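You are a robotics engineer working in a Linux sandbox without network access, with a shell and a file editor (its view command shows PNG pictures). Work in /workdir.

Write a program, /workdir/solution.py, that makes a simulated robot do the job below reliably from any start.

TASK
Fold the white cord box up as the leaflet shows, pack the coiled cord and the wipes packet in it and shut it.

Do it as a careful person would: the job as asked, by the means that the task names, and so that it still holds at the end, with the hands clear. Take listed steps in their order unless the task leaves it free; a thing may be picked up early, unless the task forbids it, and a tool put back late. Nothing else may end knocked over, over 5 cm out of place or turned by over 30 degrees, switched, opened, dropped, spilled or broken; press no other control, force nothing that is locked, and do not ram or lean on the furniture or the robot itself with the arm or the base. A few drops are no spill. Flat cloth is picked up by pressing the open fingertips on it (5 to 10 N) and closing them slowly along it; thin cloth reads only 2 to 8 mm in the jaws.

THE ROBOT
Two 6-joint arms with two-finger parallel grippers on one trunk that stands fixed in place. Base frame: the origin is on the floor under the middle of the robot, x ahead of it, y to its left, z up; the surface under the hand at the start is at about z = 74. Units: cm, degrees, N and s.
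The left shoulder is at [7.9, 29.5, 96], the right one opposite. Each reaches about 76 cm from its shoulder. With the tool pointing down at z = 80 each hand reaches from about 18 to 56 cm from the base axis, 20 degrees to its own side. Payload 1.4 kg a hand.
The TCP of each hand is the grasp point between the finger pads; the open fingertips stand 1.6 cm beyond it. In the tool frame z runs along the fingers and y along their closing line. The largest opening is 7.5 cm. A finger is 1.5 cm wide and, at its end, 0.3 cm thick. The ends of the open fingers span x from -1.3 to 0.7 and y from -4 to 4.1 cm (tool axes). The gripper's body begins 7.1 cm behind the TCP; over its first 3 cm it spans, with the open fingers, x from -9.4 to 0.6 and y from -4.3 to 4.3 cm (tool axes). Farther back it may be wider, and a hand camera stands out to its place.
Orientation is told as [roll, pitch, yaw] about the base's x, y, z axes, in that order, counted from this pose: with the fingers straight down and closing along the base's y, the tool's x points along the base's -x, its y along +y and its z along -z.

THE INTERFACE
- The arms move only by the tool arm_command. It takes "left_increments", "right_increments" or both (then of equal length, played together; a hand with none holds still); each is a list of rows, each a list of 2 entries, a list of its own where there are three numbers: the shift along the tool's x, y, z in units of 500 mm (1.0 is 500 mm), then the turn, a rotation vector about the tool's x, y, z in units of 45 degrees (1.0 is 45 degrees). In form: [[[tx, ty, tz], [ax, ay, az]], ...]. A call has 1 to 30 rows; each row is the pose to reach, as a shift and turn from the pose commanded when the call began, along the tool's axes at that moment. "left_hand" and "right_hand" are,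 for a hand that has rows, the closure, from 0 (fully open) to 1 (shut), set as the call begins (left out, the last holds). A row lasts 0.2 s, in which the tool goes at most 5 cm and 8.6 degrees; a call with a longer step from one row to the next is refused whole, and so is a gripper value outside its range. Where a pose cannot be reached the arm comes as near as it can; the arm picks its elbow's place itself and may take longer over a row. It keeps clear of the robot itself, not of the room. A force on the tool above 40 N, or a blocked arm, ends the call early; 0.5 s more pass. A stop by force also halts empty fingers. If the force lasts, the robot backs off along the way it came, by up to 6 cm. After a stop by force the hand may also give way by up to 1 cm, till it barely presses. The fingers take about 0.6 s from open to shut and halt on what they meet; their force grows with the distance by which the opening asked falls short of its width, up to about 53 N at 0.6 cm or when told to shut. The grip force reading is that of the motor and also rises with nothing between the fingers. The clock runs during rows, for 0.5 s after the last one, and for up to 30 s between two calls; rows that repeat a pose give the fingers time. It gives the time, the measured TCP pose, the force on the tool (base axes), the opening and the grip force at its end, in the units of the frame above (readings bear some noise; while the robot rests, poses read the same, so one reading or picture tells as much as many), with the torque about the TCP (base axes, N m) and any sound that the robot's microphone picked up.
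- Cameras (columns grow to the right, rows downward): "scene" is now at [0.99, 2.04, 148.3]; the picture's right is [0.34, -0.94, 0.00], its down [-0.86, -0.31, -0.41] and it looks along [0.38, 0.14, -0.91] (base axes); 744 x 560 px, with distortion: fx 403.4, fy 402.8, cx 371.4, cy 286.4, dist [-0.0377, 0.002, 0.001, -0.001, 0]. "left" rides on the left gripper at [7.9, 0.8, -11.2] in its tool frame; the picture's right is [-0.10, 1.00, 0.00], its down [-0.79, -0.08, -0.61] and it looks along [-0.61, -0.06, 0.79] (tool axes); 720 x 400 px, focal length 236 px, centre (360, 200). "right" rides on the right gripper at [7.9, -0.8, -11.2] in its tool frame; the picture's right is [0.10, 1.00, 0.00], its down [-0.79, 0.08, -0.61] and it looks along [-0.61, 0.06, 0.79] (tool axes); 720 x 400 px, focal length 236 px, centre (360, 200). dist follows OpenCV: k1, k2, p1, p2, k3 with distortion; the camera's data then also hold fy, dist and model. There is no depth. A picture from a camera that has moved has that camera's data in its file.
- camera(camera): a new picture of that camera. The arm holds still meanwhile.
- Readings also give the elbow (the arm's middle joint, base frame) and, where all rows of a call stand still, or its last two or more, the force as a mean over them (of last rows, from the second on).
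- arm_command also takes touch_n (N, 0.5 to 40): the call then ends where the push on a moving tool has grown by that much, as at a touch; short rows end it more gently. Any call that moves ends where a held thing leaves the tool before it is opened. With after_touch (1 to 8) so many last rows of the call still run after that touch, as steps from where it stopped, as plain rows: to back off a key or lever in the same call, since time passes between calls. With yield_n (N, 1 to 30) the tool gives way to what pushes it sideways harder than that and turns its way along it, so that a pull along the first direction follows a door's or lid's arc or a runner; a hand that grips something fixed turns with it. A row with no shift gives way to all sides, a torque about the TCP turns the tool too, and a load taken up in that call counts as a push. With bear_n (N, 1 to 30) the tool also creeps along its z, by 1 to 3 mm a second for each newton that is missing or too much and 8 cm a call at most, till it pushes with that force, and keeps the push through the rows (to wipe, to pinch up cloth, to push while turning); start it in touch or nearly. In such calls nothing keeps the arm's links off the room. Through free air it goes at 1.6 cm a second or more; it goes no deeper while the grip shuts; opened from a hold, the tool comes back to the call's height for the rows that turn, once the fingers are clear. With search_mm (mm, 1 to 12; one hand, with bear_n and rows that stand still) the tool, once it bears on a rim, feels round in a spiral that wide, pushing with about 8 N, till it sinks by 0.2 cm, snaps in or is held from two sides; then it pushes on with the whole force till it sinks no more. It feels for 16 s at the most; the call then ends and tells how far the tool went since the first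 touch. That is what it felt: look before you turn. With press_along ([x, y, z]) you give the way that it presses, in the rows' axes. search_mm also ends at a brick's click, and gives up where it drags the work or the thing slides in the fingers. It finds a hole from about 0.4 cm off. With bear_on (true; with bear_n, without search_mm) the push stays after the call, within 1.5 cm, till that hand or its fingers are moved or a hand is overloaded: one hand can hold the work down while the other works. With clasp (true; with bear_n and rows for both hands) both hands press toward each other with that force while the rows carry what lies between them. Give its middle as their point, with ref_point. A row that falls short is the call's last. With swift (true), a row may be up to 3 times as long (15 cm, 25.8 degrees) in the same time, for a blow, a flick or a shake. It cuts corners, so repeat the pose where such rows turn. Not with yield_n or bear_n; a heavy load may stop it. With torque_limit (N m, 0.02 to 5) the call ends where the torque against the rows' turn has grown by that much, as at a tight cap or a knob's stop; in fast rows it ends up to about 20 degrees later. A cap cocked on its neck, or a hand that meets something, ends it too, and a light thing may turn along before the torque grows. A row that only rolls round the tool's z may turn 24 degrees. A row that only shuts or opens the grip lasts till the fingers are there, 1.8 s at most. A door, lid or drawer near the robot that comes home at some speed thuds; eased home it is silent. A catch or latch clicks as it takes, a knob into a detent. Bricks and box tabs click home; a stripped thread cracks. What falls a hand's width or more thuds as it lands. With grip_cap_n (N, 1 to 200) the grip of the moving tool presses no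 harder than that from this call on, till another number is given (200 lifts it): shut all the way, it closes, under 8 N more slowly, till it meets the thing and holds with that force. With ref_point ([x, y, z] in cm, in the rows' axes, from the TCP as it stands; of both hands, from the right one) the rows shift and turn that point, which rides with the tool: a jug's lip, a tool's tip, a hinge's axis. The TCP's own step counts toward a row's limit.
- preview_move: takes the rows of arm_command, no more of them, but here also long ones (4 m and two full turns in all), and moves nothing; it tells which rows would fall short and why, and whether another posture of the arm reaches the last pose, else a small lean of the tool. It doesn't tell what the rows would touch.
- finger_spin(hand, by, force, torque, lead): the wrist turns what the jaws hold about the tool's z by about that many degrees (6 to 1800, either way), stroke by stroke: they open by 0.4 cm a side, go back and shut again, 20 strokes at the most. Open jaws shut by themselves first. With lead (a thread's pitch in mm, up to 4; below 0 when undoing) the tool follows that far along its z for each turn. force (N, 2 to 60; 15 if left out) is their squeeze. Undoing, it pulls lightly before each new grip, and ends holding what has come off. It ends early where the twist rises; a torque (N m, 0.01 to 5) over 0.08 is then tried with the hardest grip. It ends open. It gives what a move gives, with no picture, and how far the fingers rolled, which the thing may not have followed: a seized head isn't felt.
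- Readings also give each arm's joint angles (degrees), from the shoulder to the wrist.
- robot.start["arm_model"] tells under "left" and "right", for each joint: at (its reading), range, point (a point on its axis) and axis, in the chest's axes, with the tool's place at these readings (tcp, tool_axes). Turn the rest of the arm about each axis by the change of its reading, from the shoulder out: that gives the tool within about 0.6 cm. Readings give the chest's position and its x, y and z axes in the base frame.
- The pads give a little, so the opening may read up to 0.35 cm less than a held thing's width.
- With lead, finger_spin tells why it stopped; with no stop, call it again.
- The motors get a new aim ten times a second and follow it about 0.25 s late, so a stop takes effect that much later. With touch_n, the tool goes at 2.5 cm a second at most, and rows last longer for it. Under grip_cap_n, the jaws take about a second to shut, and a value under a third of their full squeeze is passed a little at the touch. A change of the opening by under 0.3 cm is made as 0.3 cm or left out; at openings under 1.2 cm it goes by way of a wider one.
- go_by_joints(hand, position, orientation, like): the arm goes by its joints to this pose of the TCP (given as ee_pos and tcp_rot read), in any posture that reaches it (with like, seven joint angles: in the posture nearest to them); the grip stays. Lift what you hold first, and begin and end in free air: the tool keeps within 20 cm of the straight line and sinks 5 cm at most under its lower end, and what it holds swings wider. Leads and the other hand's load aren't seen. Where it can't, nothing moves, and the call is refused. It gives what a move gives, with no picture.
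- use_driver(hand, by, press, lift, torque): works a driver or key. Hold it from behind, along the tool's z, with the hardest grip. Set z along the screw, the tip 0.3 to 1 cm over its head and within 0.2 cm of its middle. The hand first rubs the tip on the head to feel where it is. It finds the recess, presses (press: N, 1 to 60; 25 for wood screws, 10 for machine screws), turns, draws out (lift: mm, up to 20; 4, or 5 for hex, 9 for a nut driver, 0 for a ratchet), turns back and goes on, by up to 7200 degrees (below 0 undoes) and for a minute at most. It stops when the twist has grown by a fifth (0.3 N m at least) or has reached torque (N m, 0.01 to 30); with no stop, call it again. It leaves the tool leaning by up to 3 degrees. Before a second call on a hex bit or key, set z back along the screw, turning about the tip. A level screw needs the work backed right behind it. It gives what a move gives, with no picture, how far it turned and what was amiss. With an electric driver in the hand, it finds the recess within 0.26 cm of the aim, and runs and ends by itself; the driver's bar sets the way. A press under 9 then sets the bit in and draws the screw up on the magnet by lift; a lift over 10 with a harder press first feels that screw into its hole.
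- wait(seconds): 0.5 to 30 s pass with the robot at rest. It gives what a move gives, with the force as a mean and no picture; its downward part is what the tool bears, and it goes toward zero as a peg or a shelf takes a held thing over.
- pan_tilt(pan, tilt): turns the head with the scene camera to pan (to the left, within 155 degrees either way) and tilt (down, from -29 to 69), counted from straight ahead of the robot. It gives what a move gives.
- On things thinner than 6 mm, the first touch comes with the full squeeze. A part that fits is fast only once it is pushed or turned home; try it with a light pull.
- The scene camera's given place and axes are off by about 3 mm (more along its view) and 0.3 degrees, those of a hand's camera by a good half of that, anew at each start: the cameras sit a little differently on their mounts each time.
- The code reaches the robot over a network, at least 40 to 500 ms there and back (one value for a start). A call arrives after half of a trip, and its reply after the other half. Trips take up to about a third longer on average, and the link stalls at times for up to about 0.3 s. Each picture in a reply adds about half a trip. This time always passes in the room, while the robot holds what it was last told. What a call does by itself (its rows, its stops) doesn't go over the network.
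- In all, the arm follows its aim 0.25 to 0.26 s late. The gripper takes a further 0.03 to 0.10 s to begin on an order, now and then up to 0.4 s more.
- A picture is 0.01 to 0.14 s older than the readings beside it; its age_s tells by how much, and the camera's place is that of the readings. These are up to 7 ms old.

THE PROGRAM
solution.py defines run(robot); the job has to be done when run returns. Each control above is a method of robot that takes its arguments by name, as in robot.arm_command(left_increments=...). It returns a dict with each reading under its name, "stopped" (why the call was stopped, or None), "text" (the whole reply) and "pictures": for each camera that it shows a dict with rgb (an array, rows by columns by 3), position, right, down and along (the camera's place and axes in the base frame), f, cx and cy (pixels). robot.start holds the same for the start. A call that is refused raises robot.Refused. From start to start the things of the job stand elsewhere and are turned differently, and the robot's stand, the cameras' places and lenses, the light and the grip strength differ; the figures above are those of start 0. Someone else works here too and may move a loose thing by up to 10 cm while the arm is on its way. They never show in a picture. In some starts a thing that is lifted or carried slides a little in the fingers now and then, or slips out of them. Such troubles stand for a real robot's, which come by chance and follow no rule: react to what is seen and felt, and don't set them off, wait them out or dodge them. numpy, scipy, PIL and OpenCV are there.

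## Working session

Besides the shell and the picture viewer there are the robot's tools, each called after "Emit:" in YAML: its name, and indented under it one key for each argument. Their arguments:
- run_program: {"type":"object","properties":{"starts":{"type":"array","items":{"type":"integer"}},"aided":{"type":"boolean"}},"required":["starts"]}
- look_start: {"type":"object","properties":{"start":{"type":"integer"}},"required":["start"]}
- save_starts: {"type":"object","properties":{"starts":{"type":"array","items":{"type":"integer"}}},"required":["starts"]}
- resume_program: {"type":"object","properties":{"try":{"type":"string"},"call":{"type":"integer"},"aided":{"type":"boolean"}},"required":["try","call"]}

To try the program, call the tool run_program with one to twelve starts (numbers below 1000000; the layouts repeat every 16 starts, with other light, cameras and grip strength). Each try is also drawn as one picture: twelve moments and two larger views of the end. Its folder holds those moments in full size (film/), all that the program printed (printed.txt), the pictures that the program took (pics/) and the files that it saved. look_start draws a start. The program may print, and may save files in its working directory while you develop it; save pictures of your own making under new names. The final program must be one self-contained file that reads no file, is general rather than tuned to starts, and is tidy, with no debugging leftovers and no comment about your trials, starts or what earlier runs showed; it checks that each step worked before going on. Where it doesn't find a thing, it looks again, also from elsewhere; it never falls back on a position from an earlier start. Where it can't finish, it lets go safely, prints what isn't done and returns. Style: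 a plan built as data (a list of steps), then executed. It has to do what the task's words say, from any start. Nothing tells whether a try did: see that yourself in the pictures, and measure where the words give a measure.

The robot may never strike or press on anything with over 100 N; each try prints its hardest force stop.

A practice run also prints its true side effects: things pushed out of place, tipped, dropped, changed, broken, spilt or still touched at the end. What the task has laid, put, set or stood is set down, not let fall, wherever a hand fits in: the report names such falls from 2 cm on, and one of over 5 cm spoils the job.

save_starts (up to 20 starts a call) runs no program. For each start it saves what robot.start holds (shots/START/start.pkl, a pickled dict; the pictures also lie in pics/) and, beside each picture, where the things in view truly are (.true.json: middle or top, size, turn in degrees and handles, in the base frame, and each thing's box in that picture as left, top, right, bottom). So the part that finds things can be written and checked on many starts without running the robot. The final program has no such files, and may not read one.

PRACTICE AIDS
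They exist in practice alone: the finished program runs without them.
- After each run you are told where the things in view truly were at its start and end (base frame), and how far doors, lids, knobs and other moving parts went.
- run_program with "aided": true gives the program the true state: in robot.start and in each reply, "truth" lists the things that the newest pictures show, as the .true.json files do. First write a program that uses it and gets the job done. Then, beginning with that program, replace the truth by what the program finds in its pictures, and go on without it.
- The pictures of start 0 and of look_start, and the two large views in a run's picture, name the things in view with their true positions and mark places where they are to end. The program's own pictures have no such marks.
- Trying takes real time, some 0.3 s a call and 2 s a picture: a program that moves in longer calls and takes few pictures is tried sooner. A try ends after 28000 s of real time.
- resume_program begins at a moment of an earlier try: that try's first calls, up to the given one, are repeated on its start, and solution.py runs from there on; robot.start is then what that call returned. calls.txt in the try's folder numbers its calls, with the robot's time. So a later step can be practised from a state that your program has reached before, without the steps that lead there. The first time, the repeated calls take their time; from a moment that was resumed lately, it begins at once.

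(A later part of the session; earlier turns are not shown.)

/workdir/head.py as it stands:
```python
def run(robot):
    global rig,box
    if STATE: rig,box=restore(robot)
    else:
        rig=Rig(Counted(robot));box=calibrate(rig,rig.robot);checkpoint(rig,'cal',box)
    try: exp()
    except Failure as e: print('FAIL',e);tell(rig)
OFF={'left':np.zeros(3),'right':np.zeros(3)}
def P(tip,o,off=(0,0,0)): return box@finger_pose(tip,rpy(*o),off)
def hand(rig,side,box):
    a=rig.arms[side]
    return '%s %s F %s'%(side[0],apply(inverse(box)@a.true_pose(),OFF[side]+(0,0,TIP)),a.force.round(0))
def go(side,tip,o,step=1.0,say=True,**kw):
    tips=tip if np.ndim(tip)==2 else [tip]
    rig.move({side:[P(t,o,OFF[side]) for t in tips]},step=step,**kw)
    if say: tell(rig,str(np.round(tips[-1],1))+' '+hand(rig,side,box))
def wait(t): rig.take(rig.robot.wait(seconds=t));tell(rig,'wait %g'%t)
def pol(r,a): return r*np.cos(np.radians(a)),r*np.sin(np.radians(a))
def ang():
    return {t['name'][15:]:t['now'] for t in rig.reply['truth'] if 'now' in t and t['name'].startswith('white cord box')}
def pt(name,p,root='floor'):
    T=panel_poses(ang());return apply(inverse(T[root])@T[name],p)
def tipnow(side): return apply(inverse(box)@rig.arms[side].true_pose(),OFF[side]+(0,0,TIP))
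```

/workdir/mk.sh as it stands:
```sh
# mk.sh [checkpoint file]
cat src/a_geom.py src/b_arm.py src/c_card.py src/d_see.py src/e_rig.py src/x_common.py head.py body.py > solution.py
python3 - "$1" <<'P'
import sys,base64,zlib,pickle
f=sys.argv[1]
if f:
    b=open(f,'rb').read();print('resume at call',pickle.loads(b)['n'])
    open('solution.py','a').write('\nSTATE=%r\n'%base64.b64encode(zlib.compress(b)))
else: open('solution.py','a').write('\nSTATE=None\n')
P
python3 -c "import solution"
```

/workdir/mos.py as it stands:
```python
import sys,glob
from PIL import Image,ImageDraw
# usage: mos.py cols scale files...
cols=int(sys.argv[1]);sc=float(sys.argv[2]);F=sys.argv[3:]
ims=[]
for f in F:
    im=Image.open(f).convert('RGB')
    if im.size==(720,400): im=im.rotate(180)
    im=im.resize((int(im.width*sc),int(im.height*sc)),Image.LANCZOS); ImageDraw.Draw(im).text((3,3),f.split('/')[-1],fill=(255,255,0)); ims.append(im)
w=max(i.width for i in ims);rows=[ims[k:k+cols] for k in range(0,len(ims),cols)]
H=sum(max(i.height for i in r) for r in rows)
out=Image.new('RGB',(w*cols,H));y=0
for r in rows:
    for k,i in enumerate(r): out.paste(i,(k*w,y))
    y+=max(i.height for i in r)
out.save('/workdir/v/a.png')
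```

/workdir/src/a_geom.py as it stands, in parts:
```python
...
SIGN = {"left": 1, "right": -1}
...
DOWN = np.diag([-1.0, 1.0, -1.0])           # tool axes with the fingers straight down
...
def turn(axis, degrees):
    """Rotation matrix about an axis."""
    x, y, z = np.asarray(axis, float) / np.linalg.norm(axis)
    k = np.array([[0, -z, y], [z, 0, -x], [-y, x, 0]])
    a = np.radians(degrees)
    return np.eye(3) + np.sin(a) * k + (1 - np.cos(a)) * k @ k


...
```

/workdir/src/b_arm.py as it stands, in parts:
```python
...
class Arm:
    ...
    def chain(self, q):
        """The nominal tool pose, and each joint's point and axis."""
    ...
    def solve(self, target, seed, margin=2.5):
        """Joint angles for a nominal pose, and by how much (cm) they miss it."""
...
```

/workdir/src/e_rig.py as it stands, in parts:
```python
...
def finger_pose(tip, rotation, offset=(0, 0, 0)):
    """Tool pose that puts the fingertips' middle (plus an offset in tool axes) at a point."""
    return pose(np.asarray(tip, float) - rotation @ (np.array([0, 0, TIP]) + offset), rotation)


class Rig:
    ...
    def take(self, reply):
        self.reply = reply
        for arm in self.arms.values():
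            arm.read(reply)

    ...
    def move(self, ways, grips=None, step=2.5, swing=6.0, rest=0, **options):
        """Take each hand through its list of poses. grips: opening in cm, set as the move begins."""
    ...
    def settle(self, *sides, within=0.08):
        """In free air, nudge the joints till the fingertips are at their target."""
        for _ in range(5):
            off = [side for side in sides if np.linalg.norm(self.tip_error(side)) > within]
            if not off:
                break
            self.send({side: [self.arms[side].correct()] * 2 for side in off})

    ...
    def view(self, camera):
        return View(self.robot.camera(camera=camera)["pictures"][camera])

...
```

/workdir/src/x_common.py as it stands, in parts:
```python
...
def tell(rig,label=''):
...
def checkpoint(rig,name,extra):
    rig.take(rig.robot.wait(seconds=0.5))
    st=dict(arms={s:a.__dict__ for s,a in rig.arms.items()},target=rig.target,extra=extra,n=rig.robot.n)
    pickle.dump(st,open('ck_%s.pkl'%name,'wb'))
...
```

Emit:
resume_program:
  try: "009_start4"
  call: 44
  aided: true

```text
start 4: the program ran to its end; ended at 119 s after 52 calls; force stops 0; side effects: cord box right side is still touched; picture: runs/015_start4/film.png
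truly, at the start (base frame, cm): white cord box middle [37.6, 4.7, 74.1], turned -91.0 degrees; coiled cord middle [48.0, 26.0, 74.8], turned 103.0 degrees; white cord box inside top [37.8, 4.7, 74.3], turned -91.0 degrees; wipes packet middle [33.4, -21.0, 74.8], turned 142.0 degrees; white cord box right front ear middle [28.6, -6.0, 74.1], turned to -0.0 degrees (shut 90.0, open 0.0); white cord box right side middle [37.5, -6.1, 74.1], turned to -0.0 degrees (shut 90.0, open 0.0); white cord box right back ear middle [46.0, -6.1, 74.1], turned to 0.0 degrees (shut 90.0, open 0.0); white cord box front wall middle [29.0, 4.8, 74.1], turned to -0.0 degrees (shut 90.0, open 0.0); white cord box left front ear middle [28.9, 15.5, 74.1], turned to -0.0 degrees (shut 90.0, open 0.0); white cord box wall top middle [26.3, 4.8, 74.1], turned to -0.0 degrees (shut 90.0, open 0.0); white cord box inner wall middle [23.6, 4.8, 74.1], turned to 0.0 degrees (shut 90.0, open 0.0); white cord box left side middle [37.7, 15.5, 74.1], turned to -0.0 degrees (shut 90.0, open 0.0); white cord box back wall middle [46.2, 4.6, 74.1], turned to -0.0 degrees (shut 90.0, open 0.0); white cord box right lid wing middle [54.5, -5.2, 74.1], turned to 0.0 degrees (shut 90.0, open 0.0); white cord box left back ear middle [46.3, 15.3, 74.1], turned to 0.0 degrees (shut 90.0, open 0.0); white cord box lid middle [54.3, 4.5, 74.1], turned to -0.0 degrees (shut 90.0, open 0.0)
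truly, at the end (base frame, cm): white cord box middle [37.5, 4.7, 74.1], turned -90.0 degrees; coiled cord middle [48.0, 26.0, 74.8], turned 103.0 degrees; white cord box inside top [37.7, 4.7, 74.3], turned -90.0 degrees; wipes packet middle [33.4, -21.0, 74.8], turned 142.0 degrees; white cord box right side middle [37.5, -6.0, 74.1], turned to -0.1 degrees (shut 90.0, open 0.0); white cord box left side middle [37.6, 15.5, 74.2], turned to -0.0 degrees (shut 90.0, open 0.0); white cord box right back ear middle [46.0, -6.1, 74.2], turned to 0.2 degrees (shut 90.0, open 0.0); white cord box right front ear middle [28.6, -5.9, 74.2], turned to 0.1 degrees (shut 90.0, open 0.0); white cord box left front ear middle [28.8, 15.6, 74.2], turned to 0.0 degrees (shut 90.0, open 0.0); white cord box left back ear middle [46.2, 15.4, 74.2], turned to 0.0 degrees (shut 90.0, open 0.0); white cord box front wall middle [28.9, 4.8, 74.2], turned to 0.0 degrees (shut 90.0, open 0.0); white cord box back wall middle [46.2, 4.7, 74.2], turned to 0.1 degrees (shut 90.0, open 0.0); white cord box wall top middle [26.2, 4.8, 74.2], turned to -0.0 degrees (shut 90.0, open 0.0); white cord box right lid wing middle [54.5, -5.1, 74.2], turned to 1.0 degrees (shut 90.0, open 0.0); white cord box inner wall middle [23.6, 4.8, 74.2], turned to -0.0 degrees (shut 90.0, open 0.0); white cord box left lid wing middle [54.6, 14.3, 74.2], turned to -0.0 degrees (shut 90.0, open 0.0)
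truly, parts that move: white cord box right front ear turns from 90 (shut) to 0 (open) degrees: -0 at the start, -0 to 0.1 on the way, 0.1 at the end; white cord box right side turns from 90 (shut) to 0 (open) degrees: -0 at the start, -0.1 to 8.2 on the way, -0.1 at the end; white cord box right back ear turns from 90 (shut) to 0 (open) degrees: 0 at the start, 0 to 0.2 on the way, 0.2 at the end; white cord box front wall turns from 90 (shut) to 0 (open) degrees: -0 at the start, -0 to 0.1 on the way, 0 at the end; white cord box left front ear turns from 90 (shut) to 0 (open) degrees: -0 at the start, -0.1 to -0 on the way, 0 at the end; white cord box wall top turns from 90 (shut) to 0 (open) degrees: -0 at the start, -0 to -0 on the way, -0 at the end; white cord box inner wall turns from 90 (shut) to 0 (open) degrees: 0 at the start, 0 to 0 on the way, -0 at the end; white cord box left side turns from 90 (shut) to 0 (open) degrees: -0 at the start, -0 to 3.1 on the way, -0 at the end
[  0.  -11.5  -1.6] r [ -0.3  -11.42   0.11] F [-1. -4. 13.] |  | 37.6 4.7 74.1 y-0.8 t0
== 12 2.0
[ 0.  11.2  0.1] l [ 0.13 13.13  0.19] F [-4.  8.  2.] | Ls0.4 | 37.6 4.7 74.2 y-0.8 t0
0.7 l [ 0.14 13.13  0.64] F [ 1.  5. -5.] edge [13.12  0.4 ]
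1.4 l [ 0.14 13.08  1.45] F [ 1.  5. -4.] edge [13.1  1.2]
2.1 l [ 0.12 13.03  2.11] F [ 2.  6. -4.] edge [13.05  1.89]
2.8 l [ 0.13 12.94  2.78] F [ 2.  5. -4.] edge [12.99  2.53]
3.5 l [ 0.12 12.82  3.48] F [ 1.  6. -3.] edge [12.9   3.21]
  edge [12.89  3.28]
  edge [12.89  3.33]
[ 0 15  3] l [-0.04 15.32  2.96] F [ 6. -4. -2.] | Ls0.9 Rw1.0 | 37.6 4.7 74.1 y-0.4 t0
== -15 2.0
[ 0.  11.2  0.1] l [ 0.13 13.07 -0.02] F [-5.  7.  4.] | Ls0.7 Rw1.0 | 37.6 4.7 74.1 y-0.4 t0
0.7 l [ 0.17 13.05  0.15] F [ 0.  5. -4.] edge [13.12  0.06]
1.4 l [ 0.15 13.06  0.9 ] F [-0.  5. -4.] edge [13.11  0.81]
2.1 l [ 0.16 12.99  1.6 ] F [ 0.  7. -4.] edge [13.08  1.52]
2.8 l [ 0.14 12.92  2.3 ] F [-0.  6. -4.] edge [13.02  2.2 ]
3.5 l [ 0.15 12.84  2.95] F [ 0.  5. -3.] edge [12.95  2.83]
  edge [12.95  2.87]
  edge [12.95  2.91]
[ 0 15  3] l [-0.38 15.08  3.08] F [ 5. -2. -2.] | Ls1.1 Rw1.1 | 37.5 4.7 74.1 y-0.4 t0
== 30 2.0
[ 0.  11.2  0.1] l [ 0.01 11.36  0.46] F [-6.  6.  2.] | Rw1.0 | 37.5 4.7 74.1 y-0.4 t0
0.7 l [ 0.31 10.98  0.71] F [ 0.  1. -3.] edge [13.12 -0.04]
1.4 l [ 0.31 10.95  1.23] F [ 2.  0. -4.] edge [13.12 -0.04]
2.1 l [ 0.15 11.02  1.84] F [ 0.  1. -4.] edge [13.12 -0.04]
2.8 l [ 0.15 10.98  2.65] F [ 1.  1. -5.] edge [13.12 -0.04]
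3.5 l [-0.04 10.97  3.22] F [ 0.  1. -4.] edge [13.12 -0.04]
  edge [13.12 -0.04]
  edge [13.12 -0.04]
[ 0 15  3] l [-0.35 15.08  2.75] F [ 5. -5. -3.] | Rw1.0 | 37.5 4.7 74.1 y-0.4 t0
```

```bash
cd /workdir && cat > body.py <<'E'
def exp():
    go('right',(0,-11.8,2),(25,0,0),3,say=False);rig.settle('right')
    go('right',(0,-11.8,-1.6),(25,0,0),.5)
    o=(-5,0,0);push=2.0
    go('left',(0,14.2,2),o,3,say=False);rig.settle('left')
    go('left',(0,14.2,-0.05),o,.5,say=False)
    go('left',(0,13.2-push,0.0),o,.4)
    at=0
    for a in (10,20,0,30,10,45,20,60,75,60,45,30):
        way=[]
        for s in np.linspace(at,a,int(abs(a-at)/4)+2)[1:]:
            v,w=pol(21.6-push,s);way.append(P((0,v-8.42,w),(-5+s*.5,0,0)))
        rig.move({'left':way},step=2);at=a
        tell(rig,'%d '%a+hand(rig,'left',box))
    rig.view('scene')
    go('left',(0,15,14),o,2)
    wait(2);wait(10)
    go('right',(0,-13,5),(25,0,0),.5)
    rig.view('scene');wait(5)
E
sh mk.sh runs/009_start4/ck_cal.pkl
```

```text
resume at call 44
```

Emit:
resume_program:
  try: "009_start4"
  call: 44
  aided: true

```text
start 4: the program ran to its end; ended at 77 s after 19 calls; force stops 0; side effects: cord box right side is still touched; picture: runs/016_start4/film.png
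truly, at the start (base frame, cm): white cord box middle [37.6, 4.7, 74.1], turned -91.0 degrees; coiled cord middle [48.0, 26.0, 74.8], turned 103.0 degrees; white cord box inside top [37.8, 4.7, 74.3], turned -91.0 degrees; wipes packet middle [33.4, -21.0, 74.8], turned 142.0 degrees; white cord box right front ear middle [28.6, -6.0, 74.1], turned to -0.0 degrees (shut 90.0, open 0.0); white cord box right side middle [37.5, -6.1, 74.1], turned to -0.0 degrees (shut 90.0, open 0.0); white cord box right back ear middle [46.0, -6.1, 74.1], turned to 0.0 degrees (shut 90.0, open 0.0); white cord box front wall middle [29.0, 4.8, 74.1], turned to -0.0 degrees (shut 90.0, open 0.0); white cord box left front ear middle [28.9, 15.5, 74.1], turned to -0.0 degrees (shut 90.0, open 0.0); white cord box wall top middle [26.3, 4.8, 74.1], turned to -0.0 degrees (shut 90.0, open 0.0); white cord box inner wall middle [23.6, 4.8, 74.1], turned to 0.0 degrees (shut 90.0, open 0.0); white cord box left side middle [37.7, 15.5, 74.1], turned to -0.0 degrees (shut 90.0, open 0.0); white cord box back wall middle [46.2, 4.6, 74.1], turned to -0.0 degrees (shut 90.0, open 0.0); white cord box right lid wing middle [54.5, -5.2, 74.1], turned to 0.0 degrees (shut 90.0, open 0.0); white cord box left back ear middle [46.3, 15.3, 74.1], turned to 0.0 degrees (shut 90.0, open 0.0); white cord box lid middle [54.3, 4.5, 74.1], turned to -0.0 degrees (shut 90.0, open 0.0)
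truly, at the end (base frame, cm): white cord box middle [37.6, 4.7, 74.2], turned -91.0 degrees; coiled cord middle [48.0, 26.0, 74.8], turned 103.0 degrees; white cord box inside top [37.8, 4.7, 74.3], turned -91.0 degrees; wipes packet middle [33.4, -21.0, 74.8], turned 142.0 degrees; white cord box right side middle [37.5, -6.0, 74.1], turned to -0.1 degrees (shut 90.0, open 0.0); white cord box left side middle [37.7, 15.5, 74.2], turned to -0.0 degrees (shut 90.0, open 0.0); white cord box right back ear middle [46.1, -6.1, 74.2], turned to 0.2 degrees (shut 90.0, open 0.0); white cord box right front ear middle [28.6, -5.9, 74.2], turned to 0.1 degrees (shut 90.0, open 0.0); white cord box left front ear middle [28.9, 15.6, 74.2], turned to 0.0 degrees (shut 90.0, open 0.0); white cord box left back ear middle [46.3, 15.4, 74.2], turned to 0.1 degrees (shut 90.0, open 0.0); white cord box front wall middle [29.0, 4.8, 74.2], turned to 0.0 degrees (shut 90.0, open 0.0); white cord box back wall middle [46.2, 4.7, 74.1], turned to 0.0 degrees (shut 90.0, open 0.0); white cord box wall top middle [26.3, 4.9, 74.2], turned to -0.0 degrees (shut 90.0, open 0.0); white cord box right lid wing middle [54.5, -5.1, 74.2], turned to 1.0 degrees (shut 90.0, open 0.0); white cord box inner wall middle [23.6, 4.9, 74.2], turned to -0.0 degrees (shut 90.0, open 0.0); white cord box left lid wing middle [54.7, 14.2, 74.2], turned to -0.0 degrees (shut 90.0, open 0.0)
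truly, parts that move: white cord box right front ear turns from 90 (shut) to 0 (open) degrees: -0 at the start, -0 to 0.1 on the way, 0.1 at the end; white cord box right side turns from 90 (shut) to 0 (open) degrees: -0 at the start, -0.1 to 7.2 on the way, -0.1 at the end; white cord box right back ear turns from 90 (shut) to 0 (open) degrees: 0 at the start, 0 to 0.2 on the way, 0.2 at the end; white cord box front wall turns from 90 (shut) to 0 (open) degrees: -0 at the start, -0 to -0 on the way, 0 at the end; white cord box left front ear turns from 90 (shut) to 0 (open) degrees: -0 at the start, -0.1 to -0 on the way, 0 at the end; white cord box wall top turns from 90 (shut) to 0 (open) degrees: -0 at the start, -0 to -0 on the way, -0 at the end; white cord box inner wall turns from 90 (shut) to 0 (open) degrees: 0 at the start, 0 to 0 on the way, -0 at the end; white cord box left side turns from 90 (shut) to 0 (open) degrees: -0 at the start, -0 to 2.7 on the way, -0 at the end
[  0.  -11.8  -1.6] r [ -0.28 -11.84   0.13] F [-4. -7. 16.] |  | 37.6 4.7 74.1 y-0.8 t0
[ 0.  11.2  0. ] l [-0.   13.09  0.03] F [-5.  7.  4.] |  | 37.6 4.7 74.1 y-0.8 t0
10 l [ 0.02 12.83  3.17] F [ 1.  5. -3.] | Ls2.7 Rs7.2 B2.1 Rw0.8 | 37.6 4.6 75.3 y-0.6 t8
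20 l [0.39 9.91 6.63] F [ 1.  2. -4.] | Ls0.8 Rw1.0 | 37.6 4.7 74.1 y-0.6 t0
0 l [-0.41 11.58  0.21] F [ 2. -1.  7.] | Rw1.0 | 37.6 4.7 74.1 y-0.6 t0
30 l [0.47 8.18 9.73] F [-6.  4.  0.] | Rw1.0 | 37.6 4.7 74.2 y-0.6 t0
10 l [-0.37 11.22  3.42] F [-0. -1.  2.] | Rw1.0 | 37.6 4.7 74.2 y-0.6 t0
45 l [ 0.28  5.01 13.78] F [-7.  5. -1.] | D0.4 Rw1.0 | 37.6 4.7 74.2 y-0.6 t0
20 l [-0.3  10.41  6.71] F [ 6. -3. -1.] | Rw1.0 | 37.6 4.7 74.2 y-0.6 t0
FAIL the left arm cannot reach [37.6  6.5 91.8]
 | Rw1.0 | 37.6 4.7 74.2 y-0.6 t0
```

```bash
cd /workdir && cat >> head.py <<'E'
def R3(roll,pitch,yaw): return turn((0,0,1),yaw)@turn((1,0,0),roll)@turn((0,1,0),pitch)@DOWN
def Q(tip,o,off=(0,0,0)): return box@finger_pose(tip,R3(*o),off)
def g3(side,tips,o,step=1.0,say=True,**kw):
    tips=tips if np.ndim(tips)==2 else [tips]
    rig.move({side:[Q(t,o,OFF[side]) for t in tips]},step=step,**kw)
    if say: tell(rig,str(np.round(tips[-1],1))+' '+hand(rig,side,box))
E
cat > body.py <<'E'
def exp():
    g3('right',(0,2,3),(25,0,0),3,say=False);rig.settle('right')
    g3('right',(0,2,-1.8),(25,0,0),.5)
    OFF['left']=np.array([-.6,-.17,0]);u=-9;push=2.0
    o=(0,0,-20)
    g3('left',(u,14,2),o,3,say=False);rig.settle('left')
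    g3('left',(u,13.8,-0.2),o,.5,say=False)
    g3('left',(u,13-push,-0.2),o,.4)
    g3('left',(u,13-push,0.5),o,.4)
    g3('left',(u,13-push,0.9),(0,-30,-20),.4,swing=4)
    g3('left',(u,13-push,0.9),(-35,-30,-20),.4,swing=4)
    g3('left',(u,13-push,0.9),(-35,-30,0),.4,swing=4)
    rig.view('left')
    g3('left',(u+2,13-push,0.8),(-45,-30,0),.4,swing=4)
    g3('left',(u+5,13-push,0.8),(-50,-20,0),.4,swing=4)
    g3('left',(u+9,13-push,0.7),(-50,-10,0),.4,swing=4)
    rig.view('left');rig.view('scene')
    checkpoint(rig,'u',box)
E
sh mk.sh runs/009_start4/ck_cal.pkl
```

```text
resume at call 44
```

Emit:
resume_program:
  try: "009_start4"
  call: 44
  aided: true

```text
start 4: the program ran to its end; ended at 68 s after 14 calls; force stops 0; side effects: cord box is still touched; picture: runs/017_start4/film.png
truly, at the start (base frame, cm): white cord box middle [37.6, 4.7, 74.1], turned -91.0 degrees; coiled cord middle [48.0, 26.0, 74.8], turned 103.0 degrees; white cord box inside top [37.8, 4.7, 74.3], turned -91.0 degrees; wipes packet middle [33.4, -21.0, 74.8], turned 142.0 degrees; white cord box right front ear middle [28.6, -6.0, 74.1], turned to -0.0 degrees (shut 90.0, open 0.0); white cord box right side middle [37.5, -6.1, 74.1], turned to -0.0 degrees (shut 90.0, open 0.0); white cord box right back ear middle [46.0, -6.1, 74.1], turned to 0.0 degrees (shut 90.0, open 0.0); white cord box front wall middle [29.0, 4.8, 74.1], turned to -0.0 degrees (shut 90.0, open 0.0); white cord box left front ear middle [28.9, 15.5, 74.1], turned to -0.0 degrees (shut 90.0, open 0.0); white cord box wall top middle [26.3, 4.8, 74.1], turned to -0.0 degrees (shut 90.0, open 0.0); white cord box inner wall middle [23.6, 4.8, 74.1], turned to 0.0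 degrees (shut 90.0, open 0.0); white cord box left side middle [37.7, 15.5, 74.1], turned to -0.0 degrees (shut 90.0, open 0.0); white cord box back wall middle [46.2, 4.6, 74.1], turned to -0.0 degrees (shut 90.0, open 0.0); white cord box right lid wing middle [54.5, -5.2, 74.1], turned to 0.0 degrees (shut 90.0, open 0.0); white cord box left back ear middle [46.3, 15.3, 74.1], turned to 0.0 degrees (shut 90.0, open 0.0); white cord box lid middle [54.3, 4.5, 74.1], turned to -0.0 degrees (shut 90.0, open 0.0)
truly, at the end (base frame, cm): white cord box middle [37.6, 4.7, 74.1], turned -91.0 degrees; coiled cord middle [48.0, 26.0, 74.8], turned 103.0 degrees; white cord box inside top [37.8, 4.7, 74.3], turned -91.0 degrees; wipes packet middle [33.4, -21.0, 74.8], turned 142.0 degrees; white cord box left front ear middle [28.9, 15.5, 74.2], turned to 0.7 degrees (shut 90.0, open 0.0); white cord box front wall middle [29.0, 4.8, 74.1], turned to 0.0 degrees (shut 90.0, open 0.0); white cord box back wall middle [46.2, 4.6, 74.1], turned to 0.0 degrees (shut 90.0, open 0.0); white cord box left side middle [37.7, 15.5, 74.2], turned to 1.2 degrees (shut 90.0, open 0.0); white cord box wall top middle [26.3, 4.8, 74.2], turned to -0.0 degrees (shut 90.0, open 0.0); white cord box right side middle [37.5, -6.1, 74.1], turned to 0.0 degrees (shut 90.0, open 0.0); white cord box inner wall middle [23.6, 4.8, 74.2], turned to -0.0 degrees (shut 90.0, open 0.0); white cord box left back ear middle [46.3, 15.4, 74.2], turned to 0.0 degrees (shut 90.0, open 0.0); white cord box right back ear middle [46.1, -6.1, 74.1], turned to 0.0 degrees (shut 90.0, open 0.0); white cord box right front ear middle [28.6, -6.0, 74.2], turned to -0.0 degrees (shut 90.0, open 0.0);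 white cord box lid middle [54.3, 4.5, 74.2], turned to -0.0 degrees (shut 90.0, open 0.0); white cord box left lid wing middle [54.7, 14.2, 74.2], turned to 0.0 degrees (shut 90.0, open 0.0)
truly, parts that move: white cord box right front ear turns from 90 (shut) to 0 (open) degrees: -0 at the start, -0 to -0 on the way, -0 at the end; white cord box right side turns from 90 (shut) to 0 (open) degrees: -0 at the start, -0 to -0 on the way, 0 at the end; white cord box right back ear turns from 90 (shut) to 0 (open) degrees: 0 at the start, 0 to 0 on the way, 0 at the end; white cord box front wall turns from 90 (shut) to 0 (open) degrees: -0 at the start, -0 to -0 on the way, 0 at the end; white cord box left front ear turns from 90 (shut) to 0 (open) degrees: -0 at the start, -0 to 2.5 on the way, 0.7 at the end; white cord box wall top turns from 90 (shut) to 0 (open) degrees: -0 at the start, -0 to -0 on the way, -0 at the end; white cord box inner wall turns from 90 (shut) to 0 (open) degrees: 0 at the start, 0 to 0 on the way, -0 at the end; white cord box left side turns from 90 (shut) to 0 (open) degrees: -0 at the start, -0 to 2.3 on the way, 1.2 at the end
[ 0.   2.  -1.8] r [-0.27  2.1   0.21] F [-0. -3. 12.] |  | 37.6 4.7 74.1 y-0.8 t0
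[-9.  11.  -0.2] l [-9.34 12.79 -0.1 ] F [-2.  9.  4.] |  | 37.6 4.7 74.1 y-0.8 t0
[-9.  11.   0.5] l [-9.32 12.75  0.37] F [ 1.  6. -5.] | Ls2.3 Lf2.5 | 37.6 4.7 74.1 y-0.8 t0
FAIL a move was cut short: left hand out of reach, approached as far as the arm can: row 4 (row 4: the arm would meet the robot's body; short by 0.2 cm and 6.0 degrees)
 | Ls1.2 Lf0.7 | 37.6 4.7 74.1 y-0.8 t0
```

```bash
cd /workdir && cat > body.py <<'E'
def exp():
    g3('right',(0,2,3),(25,0,0),3,say=False);rig.settle('right')
    g3('right',(0,2,-1.8),(25,0,0),.5)
    OFF['left']=np.array([-.6,-.17,0]);u=9;push=2.0
    o=(0,0,-20)
    g3('left',(u,14,2),o,3,say=False);rig.settle('left')
    g3('left',(u,13.8,-0.2),o,.5,say=False)
    g3('left',(u,13-push,-0.2),o,.4)
    g3('left',(u,13-push,0.5),o,.4)
    g3('left',(u,13-push,0.9),(0,-30,-20),.4,swing=4)
    g3('left',(u,13-push,0.9),(-35,-30,-20),.4,swing=4)
    g3('left',(u,13-push,0.9),(-35,-30,0),.4,swing=4)
    rig.view('left')
    g3('left',(u-2,13-push,0.8),(-45,-30,0),.4,swing=4)
    g3('left',(u-5,13-push,0.8),(-50,-20,0),.4,swing=4)
    g3('left',(u-9,13-push,0.7),(-50,-10,0),.4,swing=4)
    rig.view('left');rig.view('scene')
    checkpoint(rig,'u',box)
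E
sh mk.sh runs/009_start4/ck_cal.pkl
```

```text
resume at call 44
```

Emit:
resume_program:
  try: "009_start4"
  call: 44
  aided: true

```text
start 4: the program ran to its end; ended at 79 s after 21 calls; force stops 0; side effects: cord box is still touched; picture: runs/018_start4/film.png
truly, at the start (base frame, cm): white cord box middle [37.6, 4.7, 74.1], turned -91.0 degrees; coiled cord middle [48.0, 26.0, 74.8], turned 103.0 degrees; white cord box inside top [37.8, 4.7, 74.3], turned -91.0 degrees; wipes packet middle [33.4, -21.0, 74.8], turned 142.0 degrees; white cord box right front ear middle [28.6, -6.0, 74.1], turned to -0.0 degrees (shut 90.0, open 0.0); white cord box right side middle [37.5, -6.1, 74.1], turned to -0.0 degrees (shut 90.0, open 0.0); white cord box right back ear middle [46.0, -6.1, 74.1], turned to 0.0 degrees (shut 90.0, open 0.0); white cord box front wall middle [29.0, 4.8, 74.1], turned to -0.0 degrees (shut 90.0, open 0.0); white cord box left front ear middle [28.9, 15.5, 74.1], turned to -0.0 degrees (shut 90.0, open 0.0); white cord box wall top middle [26.3, 4.8, 74.1], turned to -0.0 degrees (shut 90.0, open 0.0); white cord box inner wall middle [23.6, 4.8, 74.1], turned to 0.0 degrees (shut 90.0, open 0.0); white cord box left side middle [37.7, 15.5, 74.1], turned to -0.0 degrees (shut 90.0, open 0.0); white cord box back wall middle [46.2, 4.6, 74.1], turned to -0.0 degrees (shut 90.0, open 0.0); white cord box right lid wing middle [54.5, -5.2, 74.1], turned to 0.0 degrees (shut 90.0, open 0.0); white cord box left back ear middle [46.3, 15.3, 74.1], turned to 0.0 degrees (shut 90.0, open 0.0); white cord box lid middle [54.3, 4.5, 74.1], turned to -0.0 degrees (shut 90.0, open 0.0)
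truly, at the end (base frame, cm): white cord box middle [37.6, 4.7, 74.1], turned -91.0 degrees; coiled cord middle [48.0, 26.0, 74.8], turned 103.0 degrees; white cord box inside top [37.8, 4.7, 74.3], turned -91.0 degrees; wipes packet middle [33.4, -21.0, 74.8], turned 142.0 degrees; white cord box left side middle [37.7, 15.5, 74.1], turned to 0.0 degrees (shut 90.0, open 0.0); white cord box front wall middle [29.0, 4.8, 74.1], turned to 0.0 degrees (shut 90.0, open 0.0); white cord box left front ear middle [28.9, 15.6, 74.2], turned to -0.0 degrees (shut 90.0, open 0.0); white cord box back wall middle [46.2, 4.6, 74.1], turned to 0.0 degrees (shut 90.0, open 0.0); white cord box left back ear middle [46.3, 15.4, 74.1], turned to 0.0 degrees (shut 90.0, open 0.0); white cord box wall top middle [26.3, 4.8, 74.2], turned to -0.0 degrees (shut 90.0, open 0.0); white cord box right side middle [37.5, -6.1, 74.1], turned to 0.0 degrees (shut 90.0, open 0.0); white cord box inner wall middle [23.6, 4.9, 74.2], turned to -0.0 degrees (shut 90.0, open 0.0); white cord box right back ear middle [46.0, -6.1, 74.1], turned to 0.0 degrees (shut 90.0, open 0.0); white cord box right front ear middle [28.6, -5.9, 74.2], turned to -0.0 degrees (shut 90.0, open 0.0); white cord box lid middle [54.3, 4.5, 74.2], turned to -0.0 degrees (shut 90.0, open 0.0); white cord box left lid wing middle [54.7, 14.2, 74.1], turned to 0.0 degrees (shut 90.0, open 0.0)
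truly, parts that move: white cord box right front ear turns from 90 (shut) to 0 (open) degrees: -0 at the start, -0 to -0 on the way, -0 at the end; white cord box right side turns from 90 (shut) to 0 (open) degrees: -0 at the start, -0 to -0 on the way, 0 at the end; white cord box right back ear turns from 90 (shut) to 0 (open) degrees: 0 at the start, 0 to 0 on the way, 0 at the end; white cord box front wall turns from 90 (shut) to 0 (open) degrees: -0 at the start, -0 to -0 on the way, 0 at the end; white cord box left front ear turns from 90 (shut) to 0 (open) degrees: -0 at the start, -0 to -0 on the way, -0 at the end; white cord box wall top turns from 90 (shut) to 0 (open) degrees: -0 at the start, -0 to -0 on the way, -0 at the end; white cord box inner wall turns from 90 (shut) to 0 (open) degrees: 0 at the start, 0 to 0 on the way, -0 at the end; white cord box left side turns from 90 (shut) to 0 (open) degrees: -0 at the start, -0 to 2 on the way, 0 at the end
[ 0.   2.  -1.8] r [-0.24  2.1   0.21] F [-0. -3. 12.] |  | 37.6 4.7 74.1 y-0.8 t0
[ 9.  11.  -0.2] l [ 8.94 12.7  -0.01] F [-9.  7.  3.] |  | 37.6 4.7 74.1 y-0.8 t0
[ 9.  11.   0.5] l [ 9.   12.65  0.62] F [-2.  4. -3.] | Ls2.0 Lb5.4 | 37.6 4.7 74.1 y-0.8 t0
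[ 9.  11.   0.9] l [ 8.58 12.49  0.64] F [ 5. -0. -2.] |  | 37.6 4.7 74.1 y-0.8 t0
[ 9.  11.   0.9] l [ 9.73 12.62  0.73] F [-6.  3.  5.] |  | 37.6 4.7 74.1 y-0.8 t0
[ 9.  11.   0.9] l [ 9.72 13.04  0.8 ] F [3. 8. 0.] |  | 37.6 4.7 74.1 y-0.8 t0
[ 7.  11.   0.8] l [ 8.94 13.14  0.73] F [2. 4. 5.] |  | 37.6 4.7 74.1 y-0.8 t0
[ 4.  11.   0.8] l [ 7.08 12.97  0.79] F [-0.  0.  2.] |  | 37.6 4.7 74.1 y-0.8 t0
[ 0.  11.   0.7] l [ 0.77 11.54  0.78] F [-1. -1. -2.] |  | 37.6 4.7 74.1 y-0.8 t0
```

```bash
cd /workdir && cat > body.py <<'E'
def exp():
    g3('right',(4.5,-12.8,3),(15,0,0),3,say=False);rig.settle('right')
    g3('right',(4.5,-12.8,-1.6),(15,0,0),.5)
    OFF['left']=np.array([-.6,-.17,0]);u=5;push=2.3
    o=(0,0,-20)
    g3('left',(u,14.2,2),o,3,say=False);rig.settle('left')
    g3('left',(u,14,-0.2),o,.5,say=False)
    g3('left',(u,13.1-push,-0.2),o,.4)
    g3('left',(u,13.1-push,2),o,.4)
    g3('left',(u,13.1-push,2),(0,-30,-20),.4,swing=4)
    g3('left',(u,13.1-push,2),(-35,-30,-20),.4,swing=4)
    g3('left',(u,13.1-push,2),(-35,-30,0),.4,swing=4)
    rig.view('left')
    g3('left',(u-1,13-push,1.8),(-50,-30,0),.4,swing=4)
    g3('left',(u-3,13-push,1.4),(-55,-20,0),.4,swing=4)
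    g3('left',(u-5,13-push,1),(-55,-10,0),.4,swing=4)
    rig.view('left');rig.view('scene')
    checkpoint(rig,'u',box)
E
sh mk.sh runs/009_start4/ck_cal.pkl
```

```text
resume at call 44
```

Emit:
resume_program:
  try: "009_start4"
  call: 44
  aided: true

```text
start 4: the program ran to its end; ended at 82 s after 26 calls; force stops 0; side effects: cord box right side is still touched; picture: runs/019_start4/film.png
truly, at the start (base frame, cm): white cord box middle [37.6, 4.7, 74.1], turned -91.0 degrees; coiled cord middle [48.0, 26.0, 74.8], turned 103.0 degrees; white cord box inside top [37.8, 4.7, 74.3], turned -91.0 degrees; wipes packet middle [33.4, -21.0, 74.8], turned 142.0 degrees; white cord box right front ear middle [28.6, -6.0, 74.1], turned to -0.0 degrees (shut 90.0, open 0.0); white cord box right side middle [37.5, -6.1, 74.1], turned to -0.0 degrees (shut 90.0, open 0.0); white cord box right back ear middle [46.0, -6.1, 74.1], turned to 0.0 degrees (shut 90.0, open 0.0); white cord box front wall middle [29.0, 4.8, 74.1], turned to -0.0 degrees (shut 90.0, open 0.0); white cord box left front ear middle [28.9, 15.5, 74.1], turned to -0.0 degrees (shut 90.0, open 0.0); white cord box wall top middle [26.3, 4.8, 74.1], turned to -0.0 degrees (shut 90.0, open 0.0); white cord box inner wall middle [23.6, 4.8, 74.1], turned to 0.0 degrees (shut 90.0, open 0.0); white cord box left side middle [37.7, 15.5, 74.1], turned to -0.0 degrees (shut 90.0, open 0.0); white cord box back wall middle [46.2, 4.6, 74.1], turned to -0.0 degrees (shut 90.0, open 0.0); white cord box right lid wing middle [54.5, -5.2, 74.1], turned to 0.0 degrees (shut 90.0, open 0.0); white cord box left back ear middle [46.3, 15.3, 74.1], turned to 0.0 degrees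 (shut 90.0, open 0.0); white cord box lid middle [54.3, 4.5, 74.1], turned to -0.0 degrees (shut 90.0, open 0.0)
truly, at the end (base frame, cm): white cord box middle [37.4, 4.6, 74.2], turned -90.0 degrees; coiled cord middle [48.0, 26.0, 74.8], turned 103.0 degrees; white cord box inside top [37.6, 4.6, 74.3], turned -90.0 degrees; wipes packet middle [33.4, -21.0, 74.8], turned 142.0 degrees; white cord box left side middle [37.3, 15.4, 74.2], turned to 0.0 degrees (shut 90.0, open 0.0); white cord box right back ear middle [46.0, -6.1, 74.2], turned to 0.3 degrees (shut 90.0, open 0.0); white cord box right side middle [37.5, -6.1, 74.1], turned to -0.2 degrees (shut 90.0, open 0.0); white cord box left front ear middle [28.5, 15.3, 74.2], turned to -0.1 degrees (shut 90.0, open 0.0); white cord box left back ear middle [45.9, 15.4, 74.2], turned to 0.1 degrees (shut 90.0, open 0.0); white cord box right lid wing middle [54.5, -5.0, 74.2], turned to 0.1 degrees (shut 90.0, open 0.0); white cord box right front ear middle [28.6, -6.2, 74.2], turned to 0.0 degrees (shut 90.0, open 0.0); white cord box back wall middle [46.0, 4.7, 74.2], turned to 0.1 degrees (shut 90.0, open 0.0); white cord box front wall middle [28.8, 4.6, 74.2], turned to -0.1 degrees (shut 90.0, open 0.0); white cord box wall top middle [26.1, 4.6, 74.2], turned to -0.0 degrees (shut 90.0, open 0.0); white cord box left lid wing middle [54.3, 14.4, 74.2], turned to -0.0 degrees (shut 90.0, open 0.0); white cord box inner wall middle [23.4, 4.6, 74.2], turned to -0.0 degrees (shut 90.0, open 0.0)
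truly, parts that move: white cord box right front ear turns from 90 (shut) to 0 (open) degrees: -0 at the start, -0 to -0 on the way, 0 at the end; white cord box right side turns from 90 (shut) to 0 (open) degrees: -0 at the start, -0.2 to -0 on the way, -0.2 at the end; white cord box right back ear turns from 90 (shut) to 0 (open) degrees: 0 at the start, 0 to 0.3 on the way, 0.3 at the end; white cord box front wall turns from 90 (shut) to 0 (open) degrees: -0 at the start, -0.1 to -0 on the way, -0.1 at the end; white cord box left front ear turns from 90 (shut) to 0 (open) degrees: -0 at the start, -0.1 to -0 on the way, -0.1 at the end; white cord box wall top turns from 90 (shut) to 0 (open) degrees: -0 at the start, -0 to -0 on the way, -0 at the end; white cord box inner wall turns from 90 (shut) to 0 (open) degrees: 0 at the start, 0 to 0 on the way, -0 at the end; white cord box left side turns from 90 (shut) to 0 (open) degrees: -0 at the start, -0 to -0 on the way, 0 at the end
[  4.5 -12.8  -1.6] r [  4.42 -12.91   0.13] F [-0. -1. 12.] |  | 37.6 4.7 74.2 y-0.8 t0
[ 5.  10.8 -0.2] l [ 4.9  12.89 -0.03] F [-7.  8.  3.] | Rb0.3 | 37.6 4.7 74.2 y-0.8 t0
[ 5.  10.8  2. ] l [ 4.89 12.82  1.7 ] F [ 0.  5. -3.] | Rb0.3 | 37.6 4.7 75.0 y-0.4 t4
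[ 5.  10.8  2. ] l [ 4.84 11.18  1.81] F [ 5. -1. -3.] | Rb0.3 | 37.4 4.6 74.2 y0.0 t0
[ 5.  10.8  2. ] l [ 5.22 11.    1.94] F [-6. -2.  3.] | Rb0.3 | 37.4 4.6 74.2 y0.2 t0
[ 5.  10.8  2. ] l [ 4.43 10.63  1.87] F [ 5.  2. -4.] | Rb0.3 | 37.4 4.6 74.2 y0.2 t0
[ 4.  10.7  1.8] l [ 3.72 11.02  1.  ] F [-1. -0.  4.] | Rb0.3 | 37.4 4.6 74.2 y0.2 t0
[ 2.  10.7  1.4] l [ 2.79 10.89  1.25] F [-3. -2.  4.] | Rb0.3 | 37.4 4.6 74.2 y0.2 t0
[ 0.  10.7  1. ] l [ 0.62 10.85  0.89] F [-3. -2.  4.] | Rb0.3 | 37.4 4.6 74.2 y0.2 t0
```

```bash
cd /workdir && cat > body.py <<'E'
def exp():
    g3('right',(4.5,-12.8,3),(15,0,0),3,say=False);rig.settle('right')
    g3('right',(4.5,-12.8,-1.6),(15,0,0),.5)
    OFF['left']=np.array([-.6,-.17,0]);u=4;push=2.5
    def ed(l):
        T={t['name'][15:]:t for t in rig.reply['truth']}
        e=[T[n]['handles'][0][2]-74.15 for n in ('left front ear','left back ear') if n in T]
        print(l,tipnow('left'),rig.arms['left'].force.round(0),np.round(e,1))
    for o,seq in (((0,0,-20),[(0,-p,-20) for p in (6,12,18,24,30)]),((-20,0,-20),[(-20,-p,-20) for p in (6,12,18,24,30)]),((-20,0,0),[(-20,-p,0) for p in (6,12,18,24,30)])):
        print(o)
        g3('left',(u,15,2),o,3,say=False);rig.settle('left')
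        g3('left',(u,14,-0.3),o,.5,say=False)
        g3('left',(u,13.1-push,-0.3),o,.4,say=False);ed('in')
        g3('left',(u,13.1-push,2),o,.4,say=False);ed('up')
        for o in seq:
            g3('left',(u,13.1-push,2),o,.4,swing=3,say=False);ed(o[1])
        g3('left',(u,15,2.5),o,1,say=False)
E
sh mk.sh runs/009_start4/ck_cal.pkl; ls runs/019_start4/pics; python3 mos.py 2 0.8 runs/019_start4/pics/*left*.png
```

```text
resume at call 44
078_left.json
078_left.png
083_left.json
083_left.png
084_scene.json
084_scene.png
```

Emit:
resume_program:
  try: "009_start4"
  call: 44
  aided: true

```text
start 4: the program ran to its end; ended at 109 s after 46 calls; force stops 0; side effects: cord box right side is still touched; picture: runs/020_start4/film.png
truly, at the start (base frame, cm): white cord box middle [37.6, 4.7, 74.1], turned -91.0 degrees; coiled cord middle [48.0, 26.0, 74.8], turned 103.0 degrees; white cord box inside top [37.8, 4.7, 74.3], turned -91.0 degrees; wipes packet middle [33.4, -21.0, 74.8], turned 142.0 degrees; white cord box right front ear middle [28.6, -6.0, 74.1], turned to -0.0 degrees (shut 90.0, open 0.0); white cord box right side middle [37.5, -6.1, 74.1], turned to -0.0 degrees (shut 90.0, open 0.0); white cord box right back ear middle [46.0, -6.1, 74.1], turned to 0.0 degrees (shut 90.0, open 0.0); white cord box front wall middle [29.0, 4.8, 74.1], turned to -0.0 degrees (shut 90.0, open 0.0); white cord box left front ear middle [28.9, 15.5, 74.1], turned to -0.0 degrees (shut 90.0, open 0.0); white cord box wall top middle [26.3, 4.8, 74.1], turned to -0.0 degrees (shut 90.0, open 0.0); white cord box inner wall middle [23.6, 4.8, 74.1], turned to 0.0 degrees (shut 90.0, open 0.0); white cord box left side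 middle [37.7, 15.5, 74.1], turned to -0.0 degrees (shut 90.0, open 0.0); white cord box back wall middle [46.2, 4.6, 74.1], turned to -0.0 degrees (shut 90.0, open 0.0); white cord box right lid wing middle [54.5, -5.2, 74.1], turned to 0.0 degrees (shut 90.0, open 0.0); white cord box left back ear middle [46.3, 15.3, 74.1], turned to 0.0 degrees (shut 90.0, open 0.0); white cord box lid middle [54.3, 4.5, 74.1], turned to -0.0 degrees (shut 90.0, open 0.0)
truly, at the end (base frame, cm): white cord box middle [37.1, 4.5, 74.2], turned -88.0 degrees; coiled cord middle [48.0, 26.0, 74.8], turned 103.0 degrees; white cord box inside top [37.3, 4.5, 74.3], turned -88.0 degrees; wipes packet middle [33.4, -21.0, 74.8], turned 142.0 degrees; white cord box right back ear middle [46.0, -6.0, 74.2], turned to 0.4 degrees (shut 90.0, open 0.0); white cord box right side middle [37.4, -6.3, 74.1], turned to -0.2 degrees (shut 90.0, open 0.0); white cord box left side middle [36.8, 15.3, 74.2], turned to -0.0 degrees (shut 90.0, open 0.0); white cord box left back ear middle [45.3, 15.5, 74.2], turned to 0.1 degrees (shut 90.0, open 0.0); white cord box right lid wing middle [54.4, -4.7, 74.2], turned to 0.2 degrees (shut 90.0, open 0.0); white cord box right front ear middle [28.6, -6.5, 74.2], turned to 0.0 degrees (shut 90.0, open 0.0); white cord box left front ear middle [27.9, 15.0, 74.2], turned to -0.2 degrees (shut 90.0, open 0.0); white cord box back wall middle [45.7, 4.8, 74.1], turned to 0.1 degrees (shut 90.0, open 0.0); white cord box left lid wing middle [53.8, 14.7, 74.2], turned to -0.0 degrees (shut 90.0, open 0.0); white cord box lid middle [53.8, 5.0, 74.1], turned to 0.0 degrees (shut 90.0, open 0.0); white cord box front wall middle [28.5, 4.2, 74.2],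 turned to -0.1 degrees (shut 90.0, open 0.0); white cord box wall top middle [25.8, 4.2, 74.2], turned to -0.0 degrees (shut 90.0, open 0.0)
truly, parts that move: white cord box right front ear turns from 90 (shut) to 0 (open) degrees: -0 at the start, -0 to -0 on the way, 0 at the end; white cord box right side turns from 90 (shut) to 0 (open) degrees: -0 at the start, -0.2 to -0 on the way, -0.2 at the end; white cord box right back ear turns from 90 (shut) to 0 (open) degrees: 0 at the start, 0 to 0.4 on the way, 0.4 at the end; white cord box front wall turns from 90 (shut) to 0 (open) degrees: -0 at the start, -0.1 to -0 on the way, -0.1 at the end; white cord box left front ear turns from 90 (shut) to 0 (open) degrees: -0 at the start, -0.2 to -0 on the way, -0.2 at the end; white cord box wall top turns from 90 (shut) to 0 (open) degrees: -0 at the start, -0 to -0 on the way, -0 at the end; white cord box inner wall turns from 90 (shut) to 0 (open) degrees: 0 at the start, 0 to 0 on the way, -0 at the end; white cord box left side turns from 90 (shut) to 0 (open) degrees: -0 at the start, -0 to 0.1 on the way, -0 at the end
[  4.5 -12.8  -1.6] r [  4.42 -12.9    0.13] F [-0. -1. 12.] |  | 37.6 4.7 74.2 y-0.8 t0
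(0, 0, -20)
in [ 3.86 12.86 -0.05] [-7.  8.  3.] [0. 0.]
up [ 3.81 12.79  1.76] [ 0.  5. -4.] [1.4 1.4]
-6 [ 3.6  12.76  1.94] [ 6.  2. -2.] [1.6 1.6]
-12 [ 3.48 12.77  1.82] [ 6.  2. -2.] [1.5 1.5]
-18 [ 3.4  12.77  1.67] [ 6.  2. -3.] [1.3 1.3]
-24 [ 3.31 12.76  1.55] [ 5.  2. -2.] [1.2 1.2]
-30 [ 3.18 12.75  1.34] [ 5.  3. -3.] [1.1 1. ]
(-20, 0, -20)
in [ 4.27 12.78  0.07] [-7.  8.  7.] [ 0.  -0.1]
up [ 4.14 12.74  1.49] [ 2.  6. -4.] [1.1 1. ]
-6 [ 3.58 11.49  1.87] [ 6.  0. -2.] [0. 0.]
-12 [ 3.61 11.2   1.87] [ 5. -0. -3.] [0. 0.]
-18 [ 3.41 11.04  1.86] [ 7. -0. -3.] [0. 0.]
-24 [ 3.33 10.85  1.58] [ 6. -1. -4.] [0. 0.]
-30 [ 3.83 10.7   1.95] [ 6. -2. -4.] [0. 0.]
(-20, 0, 0)
in [ 4.35 12.8   0.01] [-6.  9.  7.] [0. 0.]
up [ 4.29 12.77  1.37] [ 0.  6. -4.] [1. 1.]
-6 [ 3.39 11.03  1.62] [ 6. -0. -2.] [0. 0.]
-12 [ 3.32 10.72  1.84] [ 5. -0. -2.] [0. 0.]
-18 [ 3.28 10.71  1.84] [ 4.  0. -3.] [0. 0.]
-24 [ 3.23 10.75  1.69] [ 5.  0. -3.] [0. 0.]
-30 [ 3.19 10.8   1.54] [ 5.  0. -4.] [0. 0.]
```

```bash
cd /workdir && cat > body.py <<'E'
def exp():
    log=[]
    def rec(side):
        a=rig.arms[side];rig.take(rig.robot.wait(seconds=0.6))
        qc=a.solve(a.command,a.q,margin=-9)[0];tool,pts,ax=a.chain(a.q)
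        F=np.array(rig.reply[side+'_ft_force']);T=np.array(rig.reply[side+'_ft_torque'])
        tau=np.cross(ax,tool[:3,3]-pts)@F/100+ax@T
        log.append((np.radians(qc-a.q),tau))
    for side,s in SIGN.items():
        for o in ((0,0,0),(-35*s,0,0),(0,-30,0)):
            g3(side,(4,s*17,2),o,3,say=False);rec(side)
            g3(side,(4,s*17,-2.5),o,1,say=False);rec(side)
            for d in ((2,0),(0,2),(-2,0),(0,-2)):
                g3(side,(4+d[0],s*17+d[1],-2.5),o,1,say=False);rec(side)
            g3(side,(4,s*17,2),o,1,say=False);rec(side)
    d,t=np.array(log).transpose(1,2,0)
    for j in range(6):
        p=np.polyfit(d[j],t[j],1);print(j,p,np.std(np.polyval(p,d[j])-t[j]),np.degrees(d[j]).min(),np.degrees(d[j]).max())
E
sh mk.sh runs/009_start4/ck_cal.pkl
```

```text
resume at call 44
```

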